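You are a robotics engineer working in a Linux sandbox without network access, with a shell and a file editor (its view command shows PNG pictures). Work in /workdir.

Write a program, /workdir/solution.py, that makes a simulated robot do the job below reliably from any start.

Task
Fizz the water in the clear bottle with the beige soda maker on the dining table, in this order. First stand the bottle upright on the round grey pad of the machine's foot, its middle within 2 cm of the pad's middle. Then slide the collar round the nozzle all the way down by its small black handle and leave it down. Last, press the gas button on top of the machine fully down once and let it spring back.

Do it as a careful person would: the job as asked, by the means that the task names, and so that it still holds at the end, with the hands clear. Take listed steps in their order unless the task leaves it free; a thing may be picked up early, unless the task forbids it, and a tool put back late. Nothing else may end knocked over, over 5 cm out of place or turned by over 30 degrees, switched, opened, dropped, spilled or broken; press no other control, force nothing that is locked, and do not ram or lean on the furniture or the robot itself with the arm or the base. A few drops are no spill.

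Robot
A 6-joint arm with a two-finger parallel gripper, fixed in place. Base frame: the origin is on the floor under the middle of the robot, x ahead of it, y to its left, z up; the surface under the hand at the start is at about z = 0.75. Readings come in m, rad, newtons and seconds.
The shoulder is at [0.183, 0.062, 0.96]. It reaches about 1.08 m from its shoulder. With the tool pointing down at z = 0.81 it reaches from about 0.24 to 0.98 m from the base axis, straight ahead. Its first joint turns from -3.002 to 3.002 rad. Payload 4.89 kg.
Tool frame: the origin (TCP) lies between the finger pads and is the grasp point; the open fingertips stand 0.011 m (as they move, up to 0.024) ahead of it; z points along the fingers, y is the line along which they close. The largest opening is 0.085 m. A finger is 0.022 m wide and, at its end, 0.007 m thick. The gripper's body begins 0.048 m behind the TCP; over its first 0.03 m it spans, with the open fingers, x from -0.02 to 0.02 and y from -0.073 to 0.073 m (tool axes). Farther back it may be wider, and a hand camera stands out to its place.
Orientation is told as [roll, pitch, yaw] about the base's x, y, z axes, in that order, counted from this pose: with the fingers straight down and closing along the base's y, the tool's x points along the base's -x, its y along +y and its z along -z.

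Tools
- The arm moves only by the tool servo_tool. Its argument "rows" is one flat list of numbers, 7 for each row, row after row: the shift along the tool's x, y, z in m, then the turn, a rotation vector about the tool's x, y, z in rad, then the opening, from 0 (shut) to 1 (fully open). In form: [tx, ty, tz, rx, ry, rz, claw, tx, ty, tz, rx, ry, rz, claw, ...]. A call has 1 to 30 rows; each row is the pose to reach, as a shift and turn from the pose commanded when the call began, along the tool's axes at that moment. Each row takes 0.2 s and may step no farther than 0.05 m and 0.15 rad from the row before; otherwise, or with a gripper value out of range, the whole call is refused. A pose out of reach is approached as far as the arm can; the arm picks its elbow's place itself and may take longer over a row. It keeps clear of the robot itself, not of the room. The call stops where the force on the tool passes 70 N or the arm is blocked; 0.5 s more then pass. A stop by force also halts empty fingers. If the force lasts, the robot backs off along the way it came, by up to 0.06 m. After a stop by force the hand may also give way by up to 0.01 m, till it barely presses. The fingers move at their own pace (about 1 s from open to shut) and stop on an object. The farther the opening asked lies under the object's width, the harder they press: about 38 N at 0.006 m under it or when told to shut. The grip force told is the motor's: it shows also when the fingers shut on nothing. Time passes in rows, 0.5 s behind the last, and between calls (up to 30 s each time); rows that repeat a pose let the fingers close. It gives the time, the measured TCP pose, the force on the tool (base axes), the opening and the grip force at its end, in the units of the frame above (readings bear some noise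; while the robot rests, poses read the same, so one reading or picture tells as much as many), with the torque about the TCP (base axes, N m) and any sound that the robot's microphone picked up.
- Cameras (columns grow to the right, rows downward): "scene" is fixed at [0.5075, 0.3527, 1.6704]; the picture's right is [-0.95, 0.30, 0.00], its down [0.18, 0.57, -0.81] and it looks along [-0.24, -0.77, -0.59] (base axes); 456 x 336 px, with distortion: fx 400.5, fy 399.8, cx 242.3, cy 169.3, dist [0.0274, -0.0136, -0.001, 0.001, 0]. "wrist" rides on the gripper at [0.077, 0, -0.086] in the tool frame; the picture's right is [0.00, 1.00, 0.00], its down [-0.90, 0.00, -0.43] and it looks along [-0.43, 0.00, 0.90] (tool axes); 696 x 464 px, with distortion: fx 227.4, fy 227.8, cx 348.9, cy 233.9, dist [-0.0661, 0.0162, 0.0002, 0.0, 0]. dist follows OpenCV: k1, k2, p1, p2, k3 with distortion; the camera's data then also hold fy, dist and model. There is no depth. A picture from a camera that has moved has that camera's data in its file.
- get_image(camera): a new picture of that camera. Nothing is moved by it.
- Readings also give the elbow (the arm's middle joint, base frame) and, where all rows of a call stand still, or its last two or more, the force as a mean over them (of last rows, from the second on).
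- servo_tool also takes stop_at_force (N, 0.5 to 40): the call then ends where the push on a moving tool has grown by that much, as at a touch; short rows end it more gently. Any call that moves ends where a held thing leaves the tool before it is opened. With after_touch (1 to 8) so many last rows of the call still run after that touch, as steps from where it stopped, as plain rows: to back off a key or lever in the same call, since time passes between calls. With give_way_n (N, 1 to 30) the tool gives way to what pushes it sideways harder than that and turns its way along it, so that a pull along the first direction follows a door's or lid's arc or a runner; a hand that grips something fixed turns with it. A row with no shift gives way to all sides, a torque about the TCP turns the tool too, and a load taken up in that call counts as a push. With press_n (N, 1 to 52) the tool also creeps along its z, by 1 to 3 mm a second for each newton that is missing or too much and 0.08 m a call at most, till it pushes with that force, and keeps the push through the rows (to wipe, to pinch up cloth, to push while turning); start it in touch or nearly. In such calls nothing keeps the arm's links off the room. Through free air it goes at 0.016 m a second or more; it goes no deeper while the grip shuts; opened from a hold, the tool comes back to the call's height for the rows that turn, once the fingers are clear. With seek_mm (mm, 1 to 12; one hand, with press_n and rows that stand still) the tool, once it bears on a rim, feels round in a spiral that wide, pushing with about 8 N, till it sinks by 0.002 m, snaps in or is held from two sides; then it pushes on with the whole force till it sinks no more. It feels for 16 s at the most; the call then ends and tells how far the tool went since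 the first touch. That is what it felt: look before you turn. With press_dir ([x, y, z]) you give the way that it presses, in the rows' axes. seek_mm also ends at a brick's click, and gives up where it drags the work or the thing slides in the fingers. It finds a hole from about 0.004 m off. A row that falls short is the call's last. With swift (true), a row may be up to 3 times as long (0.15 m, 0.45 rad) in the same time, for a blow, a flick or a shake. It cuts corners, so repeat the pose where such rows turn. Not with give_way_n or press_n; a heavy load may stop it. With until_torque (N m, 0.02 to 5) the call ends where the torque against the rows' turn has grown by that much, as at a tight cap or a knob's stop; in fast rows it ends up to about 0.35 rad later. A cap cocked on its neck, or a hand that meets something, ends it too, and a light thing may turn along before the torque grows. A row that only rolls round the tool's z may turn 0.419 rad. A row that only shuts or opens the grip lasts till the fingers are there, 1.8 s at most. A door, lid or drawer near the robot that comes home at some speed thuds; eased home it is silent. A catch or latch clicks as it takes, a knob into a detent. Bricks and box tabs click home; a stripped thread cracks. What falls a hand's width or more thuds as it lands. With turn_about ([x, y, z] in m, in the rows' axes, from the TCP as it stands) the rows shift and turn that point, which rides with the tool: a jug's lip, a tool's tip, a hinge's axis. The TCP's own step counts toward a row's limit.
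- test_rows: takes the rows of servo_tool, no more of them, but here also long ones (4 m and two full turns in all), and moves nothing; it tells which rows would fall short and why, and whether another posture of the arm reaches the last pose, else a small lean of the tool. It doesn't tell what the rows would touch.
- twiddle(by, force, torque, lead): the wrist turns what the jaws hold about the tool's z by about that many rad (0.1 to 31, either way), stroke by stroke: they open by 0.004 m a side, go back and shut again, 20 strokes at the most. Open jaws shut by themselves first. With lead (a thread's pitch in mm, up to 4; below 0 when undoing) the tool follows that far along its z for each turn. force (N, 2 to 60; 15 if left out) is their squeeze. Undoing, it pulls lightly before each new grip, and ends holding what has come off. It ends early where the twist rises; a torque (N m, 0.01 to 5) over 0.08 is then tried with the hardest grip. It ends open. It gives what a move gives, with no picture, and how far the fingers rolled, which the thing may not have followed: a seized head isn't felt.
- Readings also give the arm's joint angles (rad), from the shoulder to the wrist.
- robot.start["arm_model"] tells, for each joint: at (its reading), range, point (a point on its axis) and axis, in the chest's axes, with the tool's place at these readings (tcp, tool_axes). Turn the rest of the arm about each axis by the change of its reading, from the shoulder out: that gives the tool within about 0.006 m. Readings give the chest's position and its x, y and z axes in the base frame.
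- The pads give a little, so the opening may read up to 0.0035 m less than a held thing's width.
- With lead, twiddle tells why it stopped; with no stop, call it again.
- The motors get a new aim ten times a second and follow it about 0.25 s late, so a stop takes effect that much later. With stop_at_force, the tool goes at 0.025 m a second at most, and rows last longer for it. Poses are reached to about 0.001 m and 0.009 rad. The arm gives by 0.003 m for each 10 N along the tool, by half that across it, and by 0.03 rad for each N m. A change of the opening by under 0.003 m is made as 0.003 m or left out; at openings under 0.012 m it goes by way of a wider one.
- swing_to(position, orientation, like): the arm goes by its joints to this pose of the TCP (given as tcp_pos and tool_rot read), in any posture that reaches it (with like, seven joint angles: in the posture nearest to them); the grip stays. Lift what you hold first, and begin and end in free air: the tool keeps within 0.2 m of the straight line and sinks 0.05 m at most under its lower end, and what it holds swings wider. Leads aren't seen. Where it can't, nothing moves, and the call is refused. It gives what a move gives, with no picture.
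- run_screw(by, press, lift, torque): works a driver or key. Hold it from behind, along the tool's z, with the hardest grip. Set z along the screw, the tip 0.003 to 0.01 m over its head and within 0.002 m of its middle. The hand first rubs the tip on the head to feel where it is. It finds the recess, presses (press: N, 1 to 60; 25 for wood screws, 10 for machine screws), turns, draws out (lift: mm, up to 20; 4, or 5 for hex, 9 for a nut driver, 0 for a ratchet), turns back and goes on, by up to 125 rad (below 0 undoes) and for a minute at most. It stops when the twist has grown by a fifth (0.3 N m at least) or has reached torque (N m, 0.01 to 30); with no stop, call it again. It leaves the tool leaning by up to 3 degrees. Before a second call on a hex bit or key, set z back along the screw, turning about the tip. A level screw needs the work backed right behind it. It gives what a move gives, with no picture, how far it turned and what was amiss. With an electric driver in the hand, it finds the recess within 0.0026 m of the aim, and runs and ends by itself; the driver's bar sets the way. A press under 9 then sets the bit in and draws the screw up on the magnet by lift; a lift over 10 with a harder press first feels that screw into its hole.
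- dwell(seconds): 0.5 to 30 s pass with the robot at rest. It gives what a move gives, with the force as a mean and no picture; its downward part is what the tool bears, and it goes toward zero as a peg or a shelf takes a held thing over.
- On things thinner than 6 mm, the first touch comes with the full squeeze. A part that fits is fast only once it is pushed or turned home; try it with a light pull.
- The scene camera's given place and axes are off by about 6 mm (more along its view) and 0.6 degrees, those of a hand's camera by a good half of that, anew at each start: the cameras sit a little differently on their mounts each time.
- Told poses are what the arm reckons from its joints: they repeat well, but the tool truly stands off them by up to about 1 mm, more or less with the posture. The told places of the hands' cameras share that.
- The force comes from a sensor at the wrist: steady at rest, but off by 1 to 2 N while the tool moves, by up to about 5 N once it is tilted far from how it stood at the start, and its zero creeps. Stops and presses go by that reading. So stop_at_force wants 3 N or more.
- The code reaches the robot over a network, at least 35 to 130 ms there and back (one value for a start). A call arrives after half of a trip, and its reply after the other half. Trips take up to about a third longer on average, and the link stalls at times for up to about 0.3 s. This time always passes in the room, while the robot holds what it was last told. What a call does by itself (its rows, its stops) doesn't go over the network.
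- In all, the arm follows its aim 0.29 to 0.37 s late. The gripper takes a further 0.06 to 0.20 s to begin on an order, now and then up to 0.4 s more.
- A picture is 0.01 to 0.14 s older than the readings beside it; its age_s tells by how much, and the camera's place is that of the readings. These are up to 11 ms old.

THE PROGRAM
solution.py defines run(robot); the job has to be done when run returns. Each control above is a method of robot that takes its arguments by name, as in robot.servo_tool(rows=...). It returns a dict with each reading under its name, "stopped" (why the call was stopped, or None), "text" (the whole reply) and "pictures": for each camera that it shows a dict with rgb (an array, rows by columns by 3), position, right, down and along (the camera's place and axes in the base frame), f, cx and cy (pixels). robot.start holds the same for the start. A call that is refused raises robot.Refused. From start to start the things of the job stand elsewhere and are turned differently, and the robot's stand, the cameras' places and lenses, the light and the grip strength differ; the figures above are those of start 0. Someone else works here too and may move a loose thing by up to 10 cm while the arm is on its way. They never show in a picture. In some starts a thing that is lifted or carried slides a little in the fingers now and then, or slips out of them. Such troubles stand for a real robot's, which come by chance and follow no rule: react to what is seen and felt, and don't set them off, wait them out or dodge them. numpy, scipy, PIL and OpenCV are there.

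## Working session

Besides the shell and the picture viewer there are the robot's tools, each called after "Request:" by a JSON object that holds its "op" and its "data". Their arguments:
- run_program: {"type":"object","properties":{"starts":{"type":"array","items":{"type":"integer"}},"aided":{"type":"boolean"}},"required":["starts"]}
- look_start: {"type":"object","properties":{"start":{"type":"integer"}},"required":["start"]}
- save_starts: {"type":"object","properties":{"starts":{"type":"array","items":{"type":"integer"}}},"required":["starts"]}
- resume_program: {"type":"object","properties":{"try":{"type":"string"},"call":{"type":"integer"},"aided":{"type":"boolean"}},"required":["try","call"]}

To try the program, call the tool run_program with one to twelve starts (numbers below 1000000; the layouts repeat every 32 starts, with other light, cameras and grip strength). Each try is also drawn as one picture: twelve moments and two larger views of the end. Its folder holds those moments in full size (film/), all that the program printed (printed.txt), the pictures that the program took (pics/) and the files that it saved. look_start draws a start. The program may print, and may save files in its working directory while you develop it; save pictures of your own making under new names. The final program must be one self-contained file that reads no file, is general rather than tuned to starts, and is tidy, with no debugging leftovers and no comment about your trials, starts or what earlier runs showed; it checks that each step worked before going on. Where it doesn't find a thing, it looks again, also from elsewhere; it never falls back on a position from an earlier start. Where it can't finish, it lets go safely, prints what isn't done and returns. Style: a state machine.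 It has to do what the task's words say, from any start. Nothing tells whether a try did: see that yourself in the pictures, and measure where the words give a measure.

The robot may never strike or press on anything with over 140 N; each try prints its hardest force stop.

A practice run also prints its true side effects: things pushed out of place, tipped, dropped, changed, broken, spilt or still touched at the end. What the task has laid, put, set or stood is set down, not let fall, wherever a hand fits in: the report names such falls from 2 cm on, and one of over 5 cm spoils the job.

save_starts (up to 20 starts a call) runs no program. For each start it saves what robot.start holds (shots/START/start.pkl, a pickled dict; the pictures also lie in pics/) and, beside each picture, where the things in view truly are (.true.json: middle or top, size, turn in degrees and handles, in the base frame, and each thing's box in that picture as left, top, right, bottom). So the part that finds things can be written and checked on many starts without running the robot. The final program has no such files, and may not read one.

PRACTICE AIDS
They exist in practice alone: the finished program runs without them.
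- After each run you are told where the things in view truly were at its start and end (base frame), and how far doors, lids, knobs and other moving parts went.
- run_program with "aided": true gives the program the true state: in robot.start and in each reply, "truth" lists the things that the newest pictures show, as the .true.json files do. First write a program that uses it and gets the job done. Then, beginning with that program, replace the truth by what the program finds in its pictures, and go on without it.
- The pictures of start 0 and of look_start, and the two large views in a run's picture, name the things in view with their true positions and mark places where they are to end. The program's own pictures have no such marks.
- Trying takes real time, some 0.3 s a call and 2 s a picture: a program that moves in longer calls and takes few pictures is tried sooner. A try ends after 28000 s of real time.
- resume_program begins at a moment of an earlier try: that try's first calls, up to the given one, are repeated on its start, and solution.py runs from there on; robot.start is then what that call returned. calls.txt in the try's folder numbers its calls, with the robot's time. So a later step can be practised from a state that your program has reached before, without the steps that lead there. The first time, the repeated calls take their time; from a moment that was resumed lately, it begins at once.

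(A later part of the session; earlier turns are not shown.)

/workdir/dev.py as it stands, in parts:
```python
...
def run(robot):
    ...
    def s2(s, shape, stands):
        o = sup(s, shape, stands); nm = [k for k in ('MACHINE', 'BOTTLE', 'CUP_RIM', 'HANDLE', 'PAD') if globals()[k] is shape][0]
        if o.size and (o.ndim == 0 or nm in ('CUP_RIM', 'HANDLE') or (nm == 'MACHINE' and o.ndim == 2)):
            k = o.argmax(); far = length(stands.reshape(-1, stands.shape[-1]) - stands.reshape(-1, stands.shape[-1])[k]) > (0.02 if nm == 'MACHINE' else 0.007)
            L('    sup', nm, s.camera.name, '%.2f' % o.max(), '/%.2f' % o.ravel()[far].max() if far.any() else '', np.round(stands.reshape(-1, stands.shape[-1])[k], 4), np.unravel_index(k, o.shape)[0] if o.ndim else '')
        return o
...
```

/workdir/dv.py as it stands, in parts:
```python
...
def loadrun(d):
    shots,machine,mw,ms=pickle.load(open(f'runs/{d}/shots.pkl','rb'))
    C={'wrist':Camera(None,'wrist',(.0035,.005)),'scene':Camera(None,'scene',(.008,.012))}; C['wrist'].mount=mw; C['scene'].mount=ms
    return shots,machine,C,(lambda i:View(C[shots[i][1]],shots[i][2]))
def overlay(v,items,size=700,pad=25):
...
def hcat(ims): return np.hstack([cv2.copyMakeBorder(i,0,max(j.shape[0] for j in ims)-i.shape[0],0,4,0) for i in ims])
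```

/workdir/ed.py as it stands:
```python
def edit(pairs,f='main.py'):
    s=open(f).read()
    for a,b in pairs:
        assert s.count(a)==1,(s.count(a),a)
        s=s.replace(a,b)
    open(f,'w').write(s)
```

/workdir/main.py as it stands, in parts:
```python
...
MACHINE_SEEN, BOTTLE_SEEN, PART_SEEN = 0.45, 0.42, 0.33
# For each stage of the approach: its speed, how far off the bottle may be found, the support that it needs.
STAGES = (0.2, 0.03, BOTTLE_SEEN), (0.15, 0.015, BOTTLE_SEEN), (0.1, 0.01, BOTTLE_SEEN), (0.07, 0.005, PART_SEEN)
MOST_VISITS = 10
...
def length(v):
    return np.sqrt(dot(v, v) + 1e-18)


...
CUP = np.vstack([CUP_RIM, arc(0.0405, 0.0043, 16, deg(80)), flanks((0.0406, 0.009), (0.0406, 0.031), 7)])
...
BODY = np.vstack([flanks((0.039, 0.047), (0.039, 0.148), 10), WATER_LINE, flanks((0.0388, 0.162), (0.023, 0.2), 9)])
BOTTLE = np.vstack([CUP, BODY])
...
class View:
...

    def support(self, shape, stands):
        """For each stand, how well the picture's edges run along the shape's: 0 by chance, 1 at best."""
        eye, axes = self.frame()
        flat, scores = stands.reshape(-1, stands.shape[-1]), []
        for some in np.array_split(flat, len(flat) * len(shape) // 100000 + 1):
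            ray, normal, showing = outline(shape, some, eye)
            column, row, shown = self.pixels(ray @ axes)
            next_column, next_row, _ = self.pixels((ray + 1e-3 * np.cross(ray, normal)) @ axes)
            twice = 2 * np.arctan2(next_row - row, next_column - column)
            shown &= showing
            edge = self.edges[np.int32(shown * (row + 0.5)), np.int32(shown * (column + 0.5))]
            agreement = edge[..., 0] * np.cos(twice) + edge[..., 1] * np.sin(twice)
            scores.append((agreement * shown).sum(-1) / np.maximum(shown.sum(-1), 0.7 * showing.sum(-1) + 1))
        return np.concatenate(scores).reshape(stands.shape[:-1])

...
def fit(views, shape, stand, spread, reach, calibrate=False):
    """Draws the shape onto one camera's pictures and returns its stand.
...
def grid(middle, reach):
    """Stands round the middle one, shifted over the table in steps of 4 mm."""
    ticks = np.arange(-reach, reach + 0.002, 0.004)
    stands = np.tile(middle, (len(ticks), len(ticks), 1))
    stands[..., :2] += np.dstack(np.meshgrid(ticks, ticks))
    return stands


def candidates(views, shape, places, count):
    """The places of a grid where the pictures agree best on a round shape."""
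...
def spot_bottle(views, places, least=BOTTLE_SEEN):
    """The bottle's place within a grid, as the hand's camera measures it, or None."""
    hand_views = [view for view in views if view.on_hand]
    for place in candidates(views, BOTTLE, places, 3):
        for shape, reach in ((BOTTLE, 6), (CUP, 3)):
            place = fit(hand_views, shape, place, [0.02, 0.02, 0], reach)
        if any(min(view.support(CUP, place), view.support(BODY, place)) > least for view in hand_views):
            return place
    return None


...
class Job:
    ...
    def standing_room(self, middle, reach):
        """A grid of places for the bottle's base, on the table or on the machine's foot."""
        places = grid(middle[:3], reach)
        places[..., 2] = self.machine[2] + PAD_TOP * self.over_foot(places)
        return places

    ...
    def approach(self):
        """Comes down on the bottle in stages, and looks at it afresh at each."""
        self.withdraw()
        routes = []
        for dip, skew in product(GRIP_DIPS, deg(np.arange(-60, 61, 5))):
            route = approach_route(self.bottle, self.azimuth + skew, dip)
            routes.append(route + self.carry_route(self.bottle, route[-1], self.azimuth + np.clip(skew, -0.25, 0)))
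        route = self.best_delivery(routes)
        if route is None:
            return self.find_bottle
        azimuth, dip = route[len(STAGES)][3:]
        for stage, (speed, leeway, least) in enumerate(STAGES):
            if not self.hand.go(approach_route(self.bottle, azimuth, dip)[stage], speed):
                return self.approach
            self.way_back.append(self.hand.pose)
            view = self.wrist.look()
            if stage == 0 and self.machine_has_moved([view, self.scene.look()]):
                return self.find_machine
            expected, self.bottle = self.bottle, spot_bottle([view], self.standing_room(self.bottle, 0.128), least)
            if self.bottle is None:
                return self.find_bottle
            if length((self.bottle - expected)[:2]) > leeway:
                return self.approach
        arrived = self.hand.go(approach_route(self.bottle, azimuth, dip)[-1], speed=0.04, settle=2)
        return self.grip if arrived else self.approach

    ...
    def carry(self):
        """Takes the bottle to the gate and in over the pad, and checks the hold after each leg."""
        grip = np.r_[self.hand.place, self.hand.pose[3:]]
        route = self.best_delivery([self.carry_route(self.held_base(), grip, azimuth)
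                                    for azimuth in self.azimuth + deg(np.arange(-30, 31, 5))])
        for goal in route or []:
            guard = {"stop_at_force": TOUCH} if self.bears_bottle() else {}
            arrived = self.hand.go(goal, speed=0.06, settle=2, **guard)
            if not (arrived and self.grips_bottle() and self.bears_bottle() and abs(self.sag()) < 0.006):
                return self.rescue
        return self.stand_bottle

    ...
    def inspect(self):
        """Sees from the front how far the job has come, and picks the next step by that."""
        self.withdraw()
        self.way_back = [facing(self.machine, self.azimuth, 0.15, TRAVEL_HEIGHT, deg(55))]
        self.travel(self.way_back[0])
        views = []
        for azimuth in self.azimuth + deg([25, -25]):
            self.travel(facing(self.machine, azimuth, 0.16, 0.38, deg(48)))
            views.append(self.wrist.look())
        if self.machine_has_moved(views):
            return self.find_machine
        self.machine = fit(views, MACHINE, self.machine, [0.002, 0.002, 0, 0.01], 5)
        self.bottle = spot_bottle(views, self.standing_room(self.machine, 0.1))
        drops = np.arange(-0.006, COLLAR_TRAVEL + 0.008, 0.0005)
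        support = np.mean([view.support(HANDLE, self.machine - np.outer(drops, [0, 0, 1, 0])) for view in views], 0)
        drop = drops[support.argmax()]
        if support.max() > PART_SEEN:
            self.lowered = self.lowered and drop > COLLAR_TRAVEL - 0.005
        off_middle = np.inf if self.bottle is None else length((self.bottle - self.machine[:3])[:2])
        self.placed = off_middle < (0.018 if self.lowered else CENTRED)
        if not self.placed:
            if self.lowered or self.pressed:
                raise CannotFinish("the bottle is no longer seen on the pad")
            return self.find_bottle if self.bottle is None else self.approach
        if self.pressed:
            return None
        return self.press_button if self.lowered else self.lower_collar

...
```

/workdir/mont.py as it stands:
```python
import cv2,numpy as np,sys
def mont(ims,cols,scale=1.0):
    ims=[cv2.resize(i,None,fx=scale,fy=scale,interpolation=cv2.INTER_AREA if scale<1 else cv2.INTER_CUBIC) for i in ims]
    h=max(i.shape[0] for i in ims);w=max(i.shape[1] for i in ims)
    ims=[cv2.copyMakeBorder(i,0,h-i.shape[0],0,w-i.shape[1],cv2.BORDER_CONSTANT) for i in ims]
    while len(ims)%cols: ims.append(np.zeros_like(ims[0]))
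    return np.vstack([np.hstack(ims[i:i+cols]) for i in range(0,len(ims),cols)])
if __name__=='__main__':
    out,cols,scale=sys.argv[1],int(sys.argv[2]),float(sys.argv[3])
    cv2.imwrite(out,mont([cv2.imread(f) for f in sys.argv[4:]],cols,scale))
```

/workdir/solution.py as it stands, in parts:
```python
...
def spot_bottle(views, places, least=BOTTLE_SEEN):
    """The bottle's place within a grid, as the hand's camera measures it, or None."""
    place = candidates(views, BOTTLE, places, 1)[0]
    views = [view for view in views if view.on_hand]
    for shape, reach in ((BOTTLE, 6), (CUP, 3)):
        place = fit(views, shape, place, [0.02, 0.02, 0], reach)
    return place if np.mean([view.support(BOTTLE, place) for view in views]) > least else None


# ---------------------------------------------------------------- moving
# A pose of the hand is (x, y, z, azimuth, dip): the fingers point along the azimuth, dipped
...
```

```bash
cd /workdir && cat > t25.py <<'E'
from dv import *
ims=[]
for d in ('013_start40','021_start76','022_start134'):
    shots,m,C,V=loadrun(d); i=[i for i,s in enumerate(shots) if s[0]=='approach' and s[1]=='wrist'][3]
    b=np.array(shots[i][3]['soda bottle']['centre'])-[0,0,.116]; v=V(i); b[2]=m[2]
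    p=candidates([v],BOTTLE,grid(b,.128),1)[0]; print(d,(p-b)*1e3)
    for shape,reach in ((BOTTLE,6),(CUP,3)): p=fit([v],shape,p,[.02,.02,0],reach); print('  ',(p-b)*1e3,v.support(CUP,p),v.support(BODY,p))
    q=fit([v],CUP,b,[.02,.02,0],3); print('   from truth',(q-b)*1e3,v.support(CUP,q),v.support(BODY,q))
    ims.append(overlay(v,[(BOTTLE,p,(0,0,255)),(BOTTLE,q,(0,255,0))],size=640,pad=30))
cv2.imwrite('v/a.png',hcat(ims))
E
python t25.py
```

```text
013_start40 [ 0. -8.  0.]
   [-1.53 -7.25  0.  ] 0.2368807009226053 0.5194632729934777
   [-1.66 -7.32  0.  ] 0.24330652302715142 0.5189080745610615
   from truth [ 0.96 -0.11  0.  ] 0.25329453226366383 0.2826008002505706
021_start76 [ 0. -4.  0.]
   [-1.74 -4.27  0.  ] 0.6177776076699467 0.354621259976838
   [-1.79 -4.13  0.  ] 0.6366287693974989 0.3595688484165995
   from truth [0.32 0.51 0.  ] 0.18173414875422034 0.1946586775844194
022_start134 [0. 0. 0.]
   [-0.74  0.94  0.  ] 0.730950498213482 0.3900876785944561
   [-0.77  0.95  0.  ] 0.7309602001076426 0.38708507654789265
   from truth [-0.77  0.95  0.  ] 0.7309601177781273 0.38708521741066604
```

View /workdir/v/a.png

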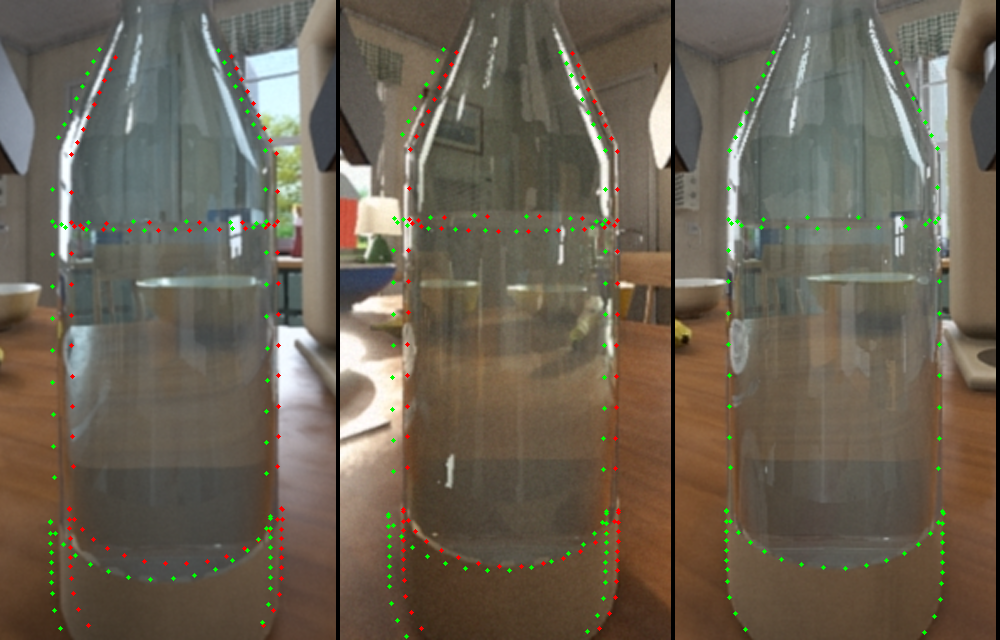

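```bash
cd /workdir && cat > t26.py <<'E'
from dv import *
import glob,os,time
from multiprocessing import Pool
SCH={'6/3':((BOTTLE,6),(CUP,3)),'6/6':((BOTTLE,6),(CUP,6)),'6/10':((BOTTLE,6),(CUP,10)),'10/6':((BOTTLE,10),(CUP,6)),'c8':((CUP,8),),'c12':((CUP,12),)}
def one(d):
    try: shots,m,C,V=loadrun(d)
    except Exception: return []
    ap=[i for i,s in enumerate(shots) if s[0]=='approach' and s[1]=='wrist'][:4]
    if m is None or len(ap)<4 or ap[3]-ap[0]!=4: return []
    ins=[i for i,s in enumerate(shots) if s[0]=='inspect']
    rng=np.random.default_rng(1); out=[]
    for name,ids in [('far',[6])]+[('a%d'%k,[i]) for k,i in enumerate(ap)]+([('i0',ins[:2]),('i1',ins[-2:])] if ins else []):
        vs=[V(i) for i in ids]; b=np.array(shots[ids[0]][3]['soda bottle']['centre'])-[0,0,.116]; b[2]+=m[2]-.75
        for rep in range(2):
            p0=candidates(vs,BOTTLE,grid(b+np.r_[rng.uniform(-.002,.002,2),0],.024),1)[0]
            for k,sch in SCH.items():
                p=p0
                for shape,reach in sch: p=fit(vs,shape,p,[.02,.02,0],reach)
                out.append((name,k,d,length((p-b)[:2]),max(v.support(CUP,p) for v in vs),max(v.support(BODY,p) for v in vs)))
    return out
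ds=[os.path.basename(d) for d in sorted(glob.glob('runs/*')) if os.path.exists(d+'/shots.pkl') and int(d[5:8])>=10]
R=sum(Pool(2).map(one,ds),[])
for n in dict.fromkeys(r[0] for r in R):
    print(n,*['| %s e %.1f/%.1f cup %.2f body %.2f'%(k,*(lambda X:(1e3*np.median(X[:,0]),1e3*X[:,0].max(),X[:,1].min(),X[:,2].min()))(np.array([r[3:] for r in R if r[:2]==(n,k)]))) for k in SCH])
E
time python t26.py
```

```text
far | 6/3 e 1.8/5.0 cup 0.50 body 0.28 | 6/6 e 1.8/14.3 cup 0.50 body 0.28 | 6/10 e 1.9/14.3 cup 0.46 body 0.28 | 10/6 e 1.9/14.3 cup 0.50 body 0.28 | c8 e 1.9/14.3 cup 0.50 body 0.28 | c12 e 2.0/22.0 cup 0.46 body 0.19
a0 | 6/3 e 1.0/3.1 cup 0.59 body 0.58 | 6/6 e 1.0/3.1 cup 0.59 body 0.58 | 6/10 e 1.4/11.8 cup 0.56 body 0.39 | 10/6 e 1.0/9.3 cup 0.59 body 0.41 | c8 e 1.1/10.8 cup 0.56 body 0.34 | c12 e 6.4/17.2 cup 0.56 body 0.26
a1 | 6/3 e 1.0/3.1 cup 0.64 body 0.57 | 6/6 e 1.0/3.1 cup 0.64 body 0.57 | 6/10 e 1.0/3.1 cup 0.64 body 0.57 | 10/6 e 1.0/3.1 cup 0.64 body 0.57 | c8 e 1.0/3.1 cup 0.64 body 0.57 | c12 e 1.0/3.1 cup 0.64 body 0.57
a2 | 6/3 e 1.0/3.3 cup 0.56 body 0.51 | 6/6 e 1.0/3.3 cup 0.56 body 0.51 | 6/10 e 1.0/3.3 cup 0.56 body 0.51 | 10/6 e 1.0/3.3 cup 0.56 body 0.51 | c8 e 1.0/3.3 cup 0.56 body 0.51 | c12 e 1.0/3.3 cup 0.56 body 0.51
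a3 | 6/3 e 1.2/7.7 cup 0.27 body 0.36 | 6/6 e 1.2/7.7 cup 0.31 body 0.36 | 6/10 e 1.2/4.5 cup 0.64 body 0.36 | 10/6 e 1.2/7.0 cup 0.31 body 0.36 | c8 e 1.2/9.0 cup 0.31 body 0.36 | c12 e 1.2/9.0 cup 0.31 body 0.36
i0 | 6/3 e 1.0/3.0 cup 0.59 body 0.60 | 6/6 e 1.0/3.0 cup 0.59 body 0.59 | 6/10 e 1.0/3.0 cup 0.58 body 0.59 | 10/6 e 1.0/3.0 cup 0.59 body 0.59 | c8 e 1.0/3.0 cup 0.59 body 0.60 | c12 e 1.1/9.1 cup 0.58 body 0.45
i1 | 6/3 e 1.0/3.1 cup 0.61 body 0.47 | 6/6 e 1.0/3.1 cup 0.61 body 0.47 | 6/10 e 1.0/3.1 cup 0.61 body 0.47 | 10/6 e 1.0/3.1 cup 0.61 body 0.47 | c8 e 1.0/3.1 cup 0.61 body 0.47 | c12 e 1.0/7.0 cup 0.52 body 0.40
real	3m16.882s
user	6m10.319s
sys	0m1.675s
```

```bash
cd /workdir && cat > e.py <<'E'
from ed import edit
edit([
("""    hand_views = [view for view in views if view.on_hand]
    for place in candidates(views, BOTTLE, places, 3):
        for shape, reach in ((BOTTLE, 6), (CUP, 3)):
            place = fit(hand_views, shape, place, [0.02, 0.02, 0], reach)
        if any(min(view.support(CUP, place), view.support(BODY, place)) > least for view in hand_views):
            return place
    return None
""","""    place = candidates(views, BOTTLE, places, 1)[0]
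    views = [view for view in views if view.on_hand]
    for shape, reach in ((BOTTLE, 6), (CUP, max(3, views[0].pixels_across(0.006, place)))):
        place = fit(views, shape, place, [0.02, 0.02, 0], reach)
    # The empty pad can pass for the cup, so the clear body has to show as well.
    seen = any(min(view.support(CUP, place), view.support(BODY, place)) > least for view in views)
    return place if seen else None
"""),
("""    def support(self, shape, stands):""","""    def pixels_across(self, size, place):
        return self.picture["f"] * size / length(place - self.picture["position"])

    def support(self, shape, stands):"""),
("""        for goal in route or []:
""","""        if route is None:
            return self.stand_bottle
        for goal in route:
"""),
("""STAGES = (0.2, 0.03, BOTTLE_SEEN), (0.15, 0.015, BOTTLE_SEEN), (0.1, 0.01, BOTTLE_SEEN), (0.07, 0.005, PART_SEEN)""",
"""STAGES = (0.2, 0.03, BOTTLE_SEEN), (0.15, 0.015, BOTTLE_SEEN), (0.1, 0.01, BOTTLE_SEEN), (0.07, 0.005, BOTTLE_SEEN / 2)"""),
("self.standing_room(self.machine, 0.1))","self.standing_room(self.machine, 0.1), PART_SEEN)"),
])
edit([("('MACHINE', 'BOTTLE', 'CUP_RIM', 'HANDLE', 'PAD')","('MACHINE', 'BOTTLE', 'CUP', 'BODY', 'CUP_RIM', 'HANDLE', 'PAD')")],'dev.py')
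E
python e.py; awk 'length>120' main.py; cat > t27.py <<'E'
from t6 import *
E
sed -n 1,30p t6.py; cat main.py dev.py > solution.py
```

```text
exec(open('head.py').read()+open('see.py').read())
import pickle,json,time
np.set_printoptions(precision=2,suppress=True,linewidth=200)
def st(n):
    s=pickle.load(open(f'shots/{n}/start.pkl','rb')); T={}
    for c in('scene','wrist'): T.update({t['name']:t for t in json.load(open(f'shots/{n}/pics/000_{c}.true.json'))['things']})
    return s,T
if __name__=='__main__':
  Z=np.zeros(6)
  for n in range(22):
    s,T=st(n); t0=time.time(); out=[]
    P=grid(np.array([0.6,-0.25,TABLE]),0.45,0.004)
    V=[View(s['pictures'][c],c=='wrist') for c in('wrist','scene')]
    for nm,sh,key in (('soda maker foot',PAD,'top'),('soda bottle',BOTTLE,'centre')):
      tp=np.array(T[nm][key][:2]); near=np.linalg.norm(P[...,:2]-tp,axis=-1)<0.03; tot=0
      for v in V:
        m=support_map(v,sh,P,Z); out.append('%.2f/%.2f r%d'%(m[near].max(),m[~near].max(),((m==maximum_filter(m,7))&(m>m[near].max())).sum()))
        tot=tot+maximum_filter(m,3 if v.on_hand else 9)
      out.append('sum %.2f/%.2f |'%(tot[near].max(),tot[np.linalg.norm(P[...,:2]-tp,axis=-1)>0.05].max()))
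    print(n,*out,'%.1fs'%(time.time()-t0))
```

Request:
{"op": "run_program", "data": {"starts": [136,140,141,142,143,144,145,146,147,148,149,166], "aided": true}}

```text
start 136: the program ran to its end; ended at 159 s after 88 calls; force stops 0; side effects: none; picture: runs/023_start136/film.png
truly, at the start (base frame, m): soda bottle middle [0.585, -0.228, 0.866], turned -132.0 degrees; soda maker foot top [0.482, -0.471, 0.764], turned -160.0 degrees; bottle collar middle [0.48, -0.464, 1.047], slid to 0.0 (shut 0.0, open 0.05); gas button middle [0.49, -0.492, 1.138], slid to -0.0 (shut 0.0, open 0.003)
truly, at the end (base frame, m): soda bottle middle [0.482, -0.471, 0.88], turned -140.0 degrees; bottle collar middle [0.48, -0.464, 0.997], slid to 0.05 (shut 0.0, open 0.05); gas button middle [0.49, -0.492, 1.138], slid to -0.0 (shut 0.0, open 0.003)
truly, parts that move: bottle collar slides from 0 (shut) to 50 (open) mm: 0 at the start, 0 to 50 on the way, 50 at the end; gas button slides from 0 (shut) to 3 (open) mm: -0 at the start, -0 to 3 on the way, -0 at the end
fimac memac fibot apapp grgri cacar stbot inins locol inins prbut inins The water is fizzed.

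start 140: the program ran to its end; ended at 158 s after 89 calls; force stops 0; side effects: none; picture: runs/023_start140/film.png
truly, at the start (base frame, m): soda bottle middle [0.561, -0.068, 0.866], turned -152.0 degrees; soda maker foot top [0.482, -0.371, 0.764], turned -160.0 degrees; bottle collar middle [0.48, -0.364, 1.047], slid to 0.0 (shut 0.0, open 0.05); gas button middle [0.49, -0.392, 1.138], slid to -0.0 (shut 0.0, open 0.003)
truly, at the end (base frame, m): soda bottle middle [0.482, -0.372, 0.88], turned -177.0 degrees; bottle collar middle [0.48, -0.364, 0.997], slid to 0.05 (shut 0.0, open 0.05); gas button middle [0.49, -0.392, 1.138], slid to -0.0 (shut 0.0, open 0.003); soda maker middle [0.498, -0.415, 0.942], turned -160.0 degrees
truly, parts that move: bottle collar slides from 0 (shut) to 50 (open) mm: 0 at the start, 0 to 50 on the way, 50 at the end; gas button slides from 0 (shut) to 3 (open) mm: -0 at the start, -0 to 3 on the way, -0 at the end
fimac memac fibot apapp grgri cacar stbot inins locol inins prbut inins The water is fizzed.

start 141: the program ran to its end; ended at 206 s after 138 calls; force stops 0; side effects: none; picture: runs/023_start141/film.png
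truly, at the start (base frame, m): soda bottle middle [0.4, -0.226, 0.866], turned -148.0 degrees; soda maker foot top [0.482, -0.471, 0.764], turned -160.0 degrees; bottle collar middle [0.48, -0.464, 1.047], slid to 0.0 (shut 0.0, open 0.05); gas button middle [0.49, -0.492, 1.138], slid to -0.0 (shut 0.0, open 0.003)
truly, at the end (base frame, m): soda bottle middle [0.482, -0.471, 0.88], turned -142.0 degrees; soda maker foot top [0.482, -0.471, 0.764], turned -160.0 degrees; bottle collar middle [0.48, -0.464, 0.997], slid to 0.05 (shut 0.0, open 0.05); gas button middle [0.49, -0.492, 1.138], slid to -0.0 (shut 0.0, open 0.003)
truly, parts that move: bottle collar slides from 0 (shut) to 50 (open) mm: 0 at the start, 0 to 50 on the way, 50 at the end; gas button slides from 0 (shut) to 3 (open) mm: -0 at the start, -0 to 3 on the way, -0 at the end
fimac memac fibot apapp grgri cacar reres stbot apapp grgri cacar reres stbot apapp grgri cacar stbot inins locol inins prbut inins The water is fizzed.

start 142: the program ran to its end; ended at 152 s after 88 calls; force stops 0; side effects: none; picture: runs/023_start142/film.png
truly, at the start (base frame, m): soda bottle middle [0.447, -0.262, 0.866], turned -141.0 degrees; soda maker foot top [0.482, -0.421, 0.764], turned -160.0 degrees; bottle collar middle [0.48, -0.414, 1.047], slid to 0.0 (shut 0.0, open 0.05); gas button middle [0.49, -0.442, 1.138], slid to -0.0 (shut 0.0, open 0.003)
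truly, at the end (base frame, m): soda bottle middle [0.482, -0.421, 0.88], turned -141.0 degrees; soda maker foot top [0.482, -0.421, 0.764], turned -160.0 degrees; bottle collar middle [0.48, -0.414, 0.997], slid to 0.05 (shut 0.0, open 0.05); gas button middle [0.49, -0.442, 1.138], slid to -0.0 (shut 0.0, open 0.003)
truly, parts that move: bottle collar slides from 0 (shut) to 50 (open) mm: 0 at the start, 0 to 50 on the way, 50 at the end; gas button slides from 0 (shut) to 3 (open) mm: -0 at the start, -0 to 3 on the way, -0 at the end
fimac memac fibot apapp grgri cacar stbot inins locol inins prbut inins The water is fizzed.

start 143: the program ran to its end; ended at 166 s after 91 calls; force stops 0; side effects: none; picture: runs/023_start143/film.png
truly, at the start (base frame, m): soda bottle middle [0.759, -0.276, 0.866], turned 167.0 degrees; soda maker foot top [0.532, -0.421, 0.764], turned -160.0 degrees; bottle collar middle [0.53, -0.414, 1.047], slid to 0.0 (shut 0.0, open 0.05); gas button middle [0.54, -0.442, 1.138], slid to -0.0 (shut 0.0, open 0.003)
truly, at the end (base frame, m): soda bottle middle [0.532, -0.422, 0.88], turned 157.0 degrees; bottle collar middle [0.53, -0.414, 0.997], slid to 0.05 (shut 0.0, open 0.05); gas button middle [0.54, -0.442, 1.138], slid to -0.0 (shut 0.0, open 0.003)
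truly, parts that move: bottle collar slides from 0 (shut) to 50 (open) mm: 0 at the start, 0 to 50 on the way, 50 at the end; gas button slides from 0 (shut) to 3 (open) mm: -0 at the start, -0 to 3 on the way, -0 at the end
fimac memac fibot apapp grgri cacar stbot inins locol inins prbut inins The water is fizzed.

start 144: the program ran to its end; ended at 160 s after 89 calls; force stops 0; side effects: none; picture: runs/023_start144/film.png
truly, at the start (base frame, m): soda bottle middle [0.565, -0.14, 0.866], turned 22.0 degrees; soda maker foot top [0.432, -0.421, 0.764], turned -160.0 degrees; bottle collar middle [0.43, -0.414, 1.047], slid to 0.0 (shut 0.0, open 0.05); gas button middle [0.44, -0.442, 1.138], slid to -0.0 (shut 0.0, open 0.003)
truly, at the end (base frame, m): soda bottle middle [0.434, -0.421, 0.88], turned 2.0 degrees; bottle collar middle [0.43, -0.414, 0.997], slid to 0.05 (shut 0.0, open 0.05); gas button middle [0.44, -0.442, 1.138], slid to -0.0 (shut 0.0, open 0.003)
truly, parts that move: bottle collar slides from 0 (shut) to 50 (open) mm: 0 at the start, 0 to 50 on the way, 50 at the end; gas button slides from 0 (shut) to 3 (open) mm: -0 at the start, -0 to 3 on the way, -0 at the end
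fimac memac fibot apapp grgri cacar stbot inins locol inins prbut inins The water is fizzed.

start 145: the program ran to its end; ended at 168 s after 94 calls; force stops 0; side effects: none; picture: runs/023_start145/film.png
truly, at the start (base frame, m): soda bottle middle [0.441, -0.242, 0.866], turned -88.0 degrees; soda maker foot top [0.432, -0.421, 0.764], turned -160.0 degrees; bottle collar middle [0.43, -0.414, 1.047], slid to 0.0 (shut 0.0, open 0.05); gas button middle [0.44, -0.442, 1.138], slid to -0.0 (shut 0.0, open 0.003)
truly, at the end (base frame, m): soda bottle middle [0.433, -0.42, 0.88], turned -93.0 degrees; bottle collar middle [0.43, -0.414, 0.997], slid to 0.05 (shut 0.0, open 0.05); gas button middle [0.44, -0.442, 1.138], slid to -0.0 (shut 0.0, open 0.003)
truly, parts that move: bottle collar slides from 0 (shut) to 50 (open) mm: 0 at the start, 0 to 50 on the way, 50 at the end; gas button slides from 0 (shut) to 3 (open) mm: -0 at the start, -0 to 3 on the way, -0 at the end
fimac memac fibot fibot apapp grgri cacar stbot inins locol inins prbut inins The water is fizzed.

start 146: the program ran to its end; ended at 155 s after 90 calls; force stops 0; side effects: none; picture: runs/023_start146/film.png
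truly, at the start (base frame, m): soda bottle middle [0.639, -0.303, 0.866], turned 67.0 degrees; soda maker foot top [0.482, -0.471, 0.764], turned -160.0 degrees; bottle collar middle [0.48, -0.464, 1.047], slid to 0.0 (shut 0.0, open 0.05); gas button middle [0.49, -0.492, 1.138], slid to -0.0 (shut 0.0, open 0.003)
truly, at the end (base frame, m): soda bottle middle [0.483, -0.471, 0.88], turned 72.0 degrees; soda maker foot top [0.482, -0.471, 0.764], turned -160.0 degrees; bottle collar middle [0.48, -0.464, 0.997], slid to 0.05 (shut 0.0, open 0.05); gas button middle [0.49, -0.492, 1.138], slid to -0.0 (shut 0.0, open 0.003)
truly, parts that move: bottle collar slides from 0 (shut) to 50 (open) mm: 0 at the start, 0 to 50 on the way, 50 at the end; gas button slides from 0 (shut) to 3 (open) mm: -0 at the start, -0 to 3 on the way, -0 at the end
fimac memac fibot apapp grgri cacar stbot inins locol inins prbut inins The water is fizzed.

start 147: the program ran to its end; ended at 159 s after 89 calls; force stops 0; side effects: none; picture: runs/023_start147/film.png
truly, at the start (base frame, m): soda bottle middle [0.572, -0.09, 0.866], turned 173.0 degrees; soda maker foot top [0.482, -0.421, 0.764], turned -160.0 degrees; bottle collar middle [0.48, -0.414, 1.047], slid to 0.0 (shut 0.0, open 0.05); gas button middle [0.49, -0.442, 1.138], slid to -0.0 (shut 0.0, open 0.003)
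truly, at the end (base frame, m): soda bottle middle [0.483, -0.421, 0.88], turned 151.0 degrees; bottle collar middle [0.48, -0.414, 0.997], slid to 0.05 (shut 0.0, open 0.05); gas button middle [0.49, -0.442, 1.138], slid to -0.0 (shut 0.0, open 0.003)
truly, parts that move: bottle collar slides from 0 (shut) to 50 (open) mm: 0 at the start, 0 to 50 on the way, 50 at the end; gas button slides from 0 (shut) to 3 (open) mm: -0 at the start, -0 to 3 on the way, -0 at the end
fimac memac fibot apapp grgri cacar stbot inins locol inins prbut inins The water is fizzed.

start 148: the program ran to its end; ended at 158 s after 88 calls; force stops 0; side effects: none; picture: runs/023_start148/film.png
truly, at the start (base frame, m): soda bottle middle [0.613, -0.2, 0.866], turned -55.0 degrees; soda maker foot top [0.532, -0.421, 0.764], turned -160.0 degrees; bottle collar middle [0.53, -0.414, 1.047], slid to 0.0 (shut 0.0, open 0.05); gas button middle [0.54, -0.442, 1.138], slid to -0.0 (shut 0.0, open 0.003)
truly, at the end (base frame, m): soda bottle middle [0.532, -0.42, 0.88], turned -66.0 degrees; bottle collar middle [0.53, -0.414, 0.997], slid to 0.05 (shut 0.0, open 0.05); gas button middle [0.54, -0.442, 1.138], slid to -0.0 (shut 0.0, open 0.003)
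truly, parts that move: bottle collar slides from 0 (shut) to 50 (open) mm: 0 at the start, 0 to 50 on the way, 50 at the end; gas button slides from 0 (shut) to 3 (open) mm: -0 at the start, -0 to 3 on the way, -0 at the end
fimac memac fibot apapp grgri cacar stbot inins locol inins prbut inins The water is fizzed.

start 149: the program ran to its end; ended at 150 s after 88 calls; force stops 0; side effects: none; picture: runs/023_start149/film.png
truly, at the start (base frame, m): soda bottle middle [0.551, -0.222, 0.866], turned -119.0 degrees; soda maker foot top [0.482, -0.421, 0.764], turned -160.0 degrees; bottle collar middle [0.48, -0.414, 1.047], slid to 0.0 (shut 0.0, open 0.05); gas button middle [0.49, -0.442, 1.138], slid to -0.0 (shut 0.0, open 0.003)
truly, at the end (base frame, m): soda bottle middle [0.483, -0.422, 0.88], turned -125.0 degrees; soda maker foot top [0.482, -0.421, 0.764], turned -160.0 degrees; bottle collar middle [0.48, -0.414, 0.997], slid to 0.05 (shut 0.0, open 0.05); gas button middle [0.49, -0.442, 1.138], slid to -0.0 (shut 0.0, open 0.003)
truly, parts that move: bottle collar slides from 0 (shut) to 50 (open) mm: 0 at the start, 0 to 50 on the way, 50 at the end; gas button slides from 0 (shut) to 3 (open) mm: -0 at the start, -0 to 3 on the way, -0 at the end
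fimac memac fibot apapp grgri cacar stbot inins locol inins prbut inins The water is fizzed.

start 166: the program ran to its end; ended at 154 s after 88 calls; force stops 0; side effects: none; picture: runs/023_start166/film.png
truly, at the start (base frame, m): soda bottle middle [0.53, -0.178, 0.866], turned -10.0 degrees; soda maker foot top [0.482, -0.471, 0.764], turned -160.0 degrees; bottle collar middle [0.48, -0.464, 1.047], slid to 0.0 (shut 0.0, open 0.05); gas button middle [0.49, -0.492, 1.138], slid to -0.0 (shut 0.0, open 0.003)
truly, at the end (base frame, m): soda bottle middle [0.483, -0.472, 0.88], turned -20.0 degrees; soda maker foot top [0.482, -0.471, 0.764], turned -160.0 degrees; bottle collar middle [0.48, -0.464, 0.997], slid to 0.05 (shut 0.0, open 0.05); gas button middle [0.49, -0.492, 1.138], slid to -0.0 (shut 0.0, open 0.003)
truly, parts that move: bottle collar slides from 0 (shut) to 50 (open) mm: 0 at the start, 0 to 50 on the way, 50 at the end; gas button slides from 0 (shut) to 3 (open) mm: -0 at the start, -0 to 3 on the way, -0 at the end
fimac memac fibot apapp grgri cacar stbot inins locol inins prbut inins The water is fizzed.
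```

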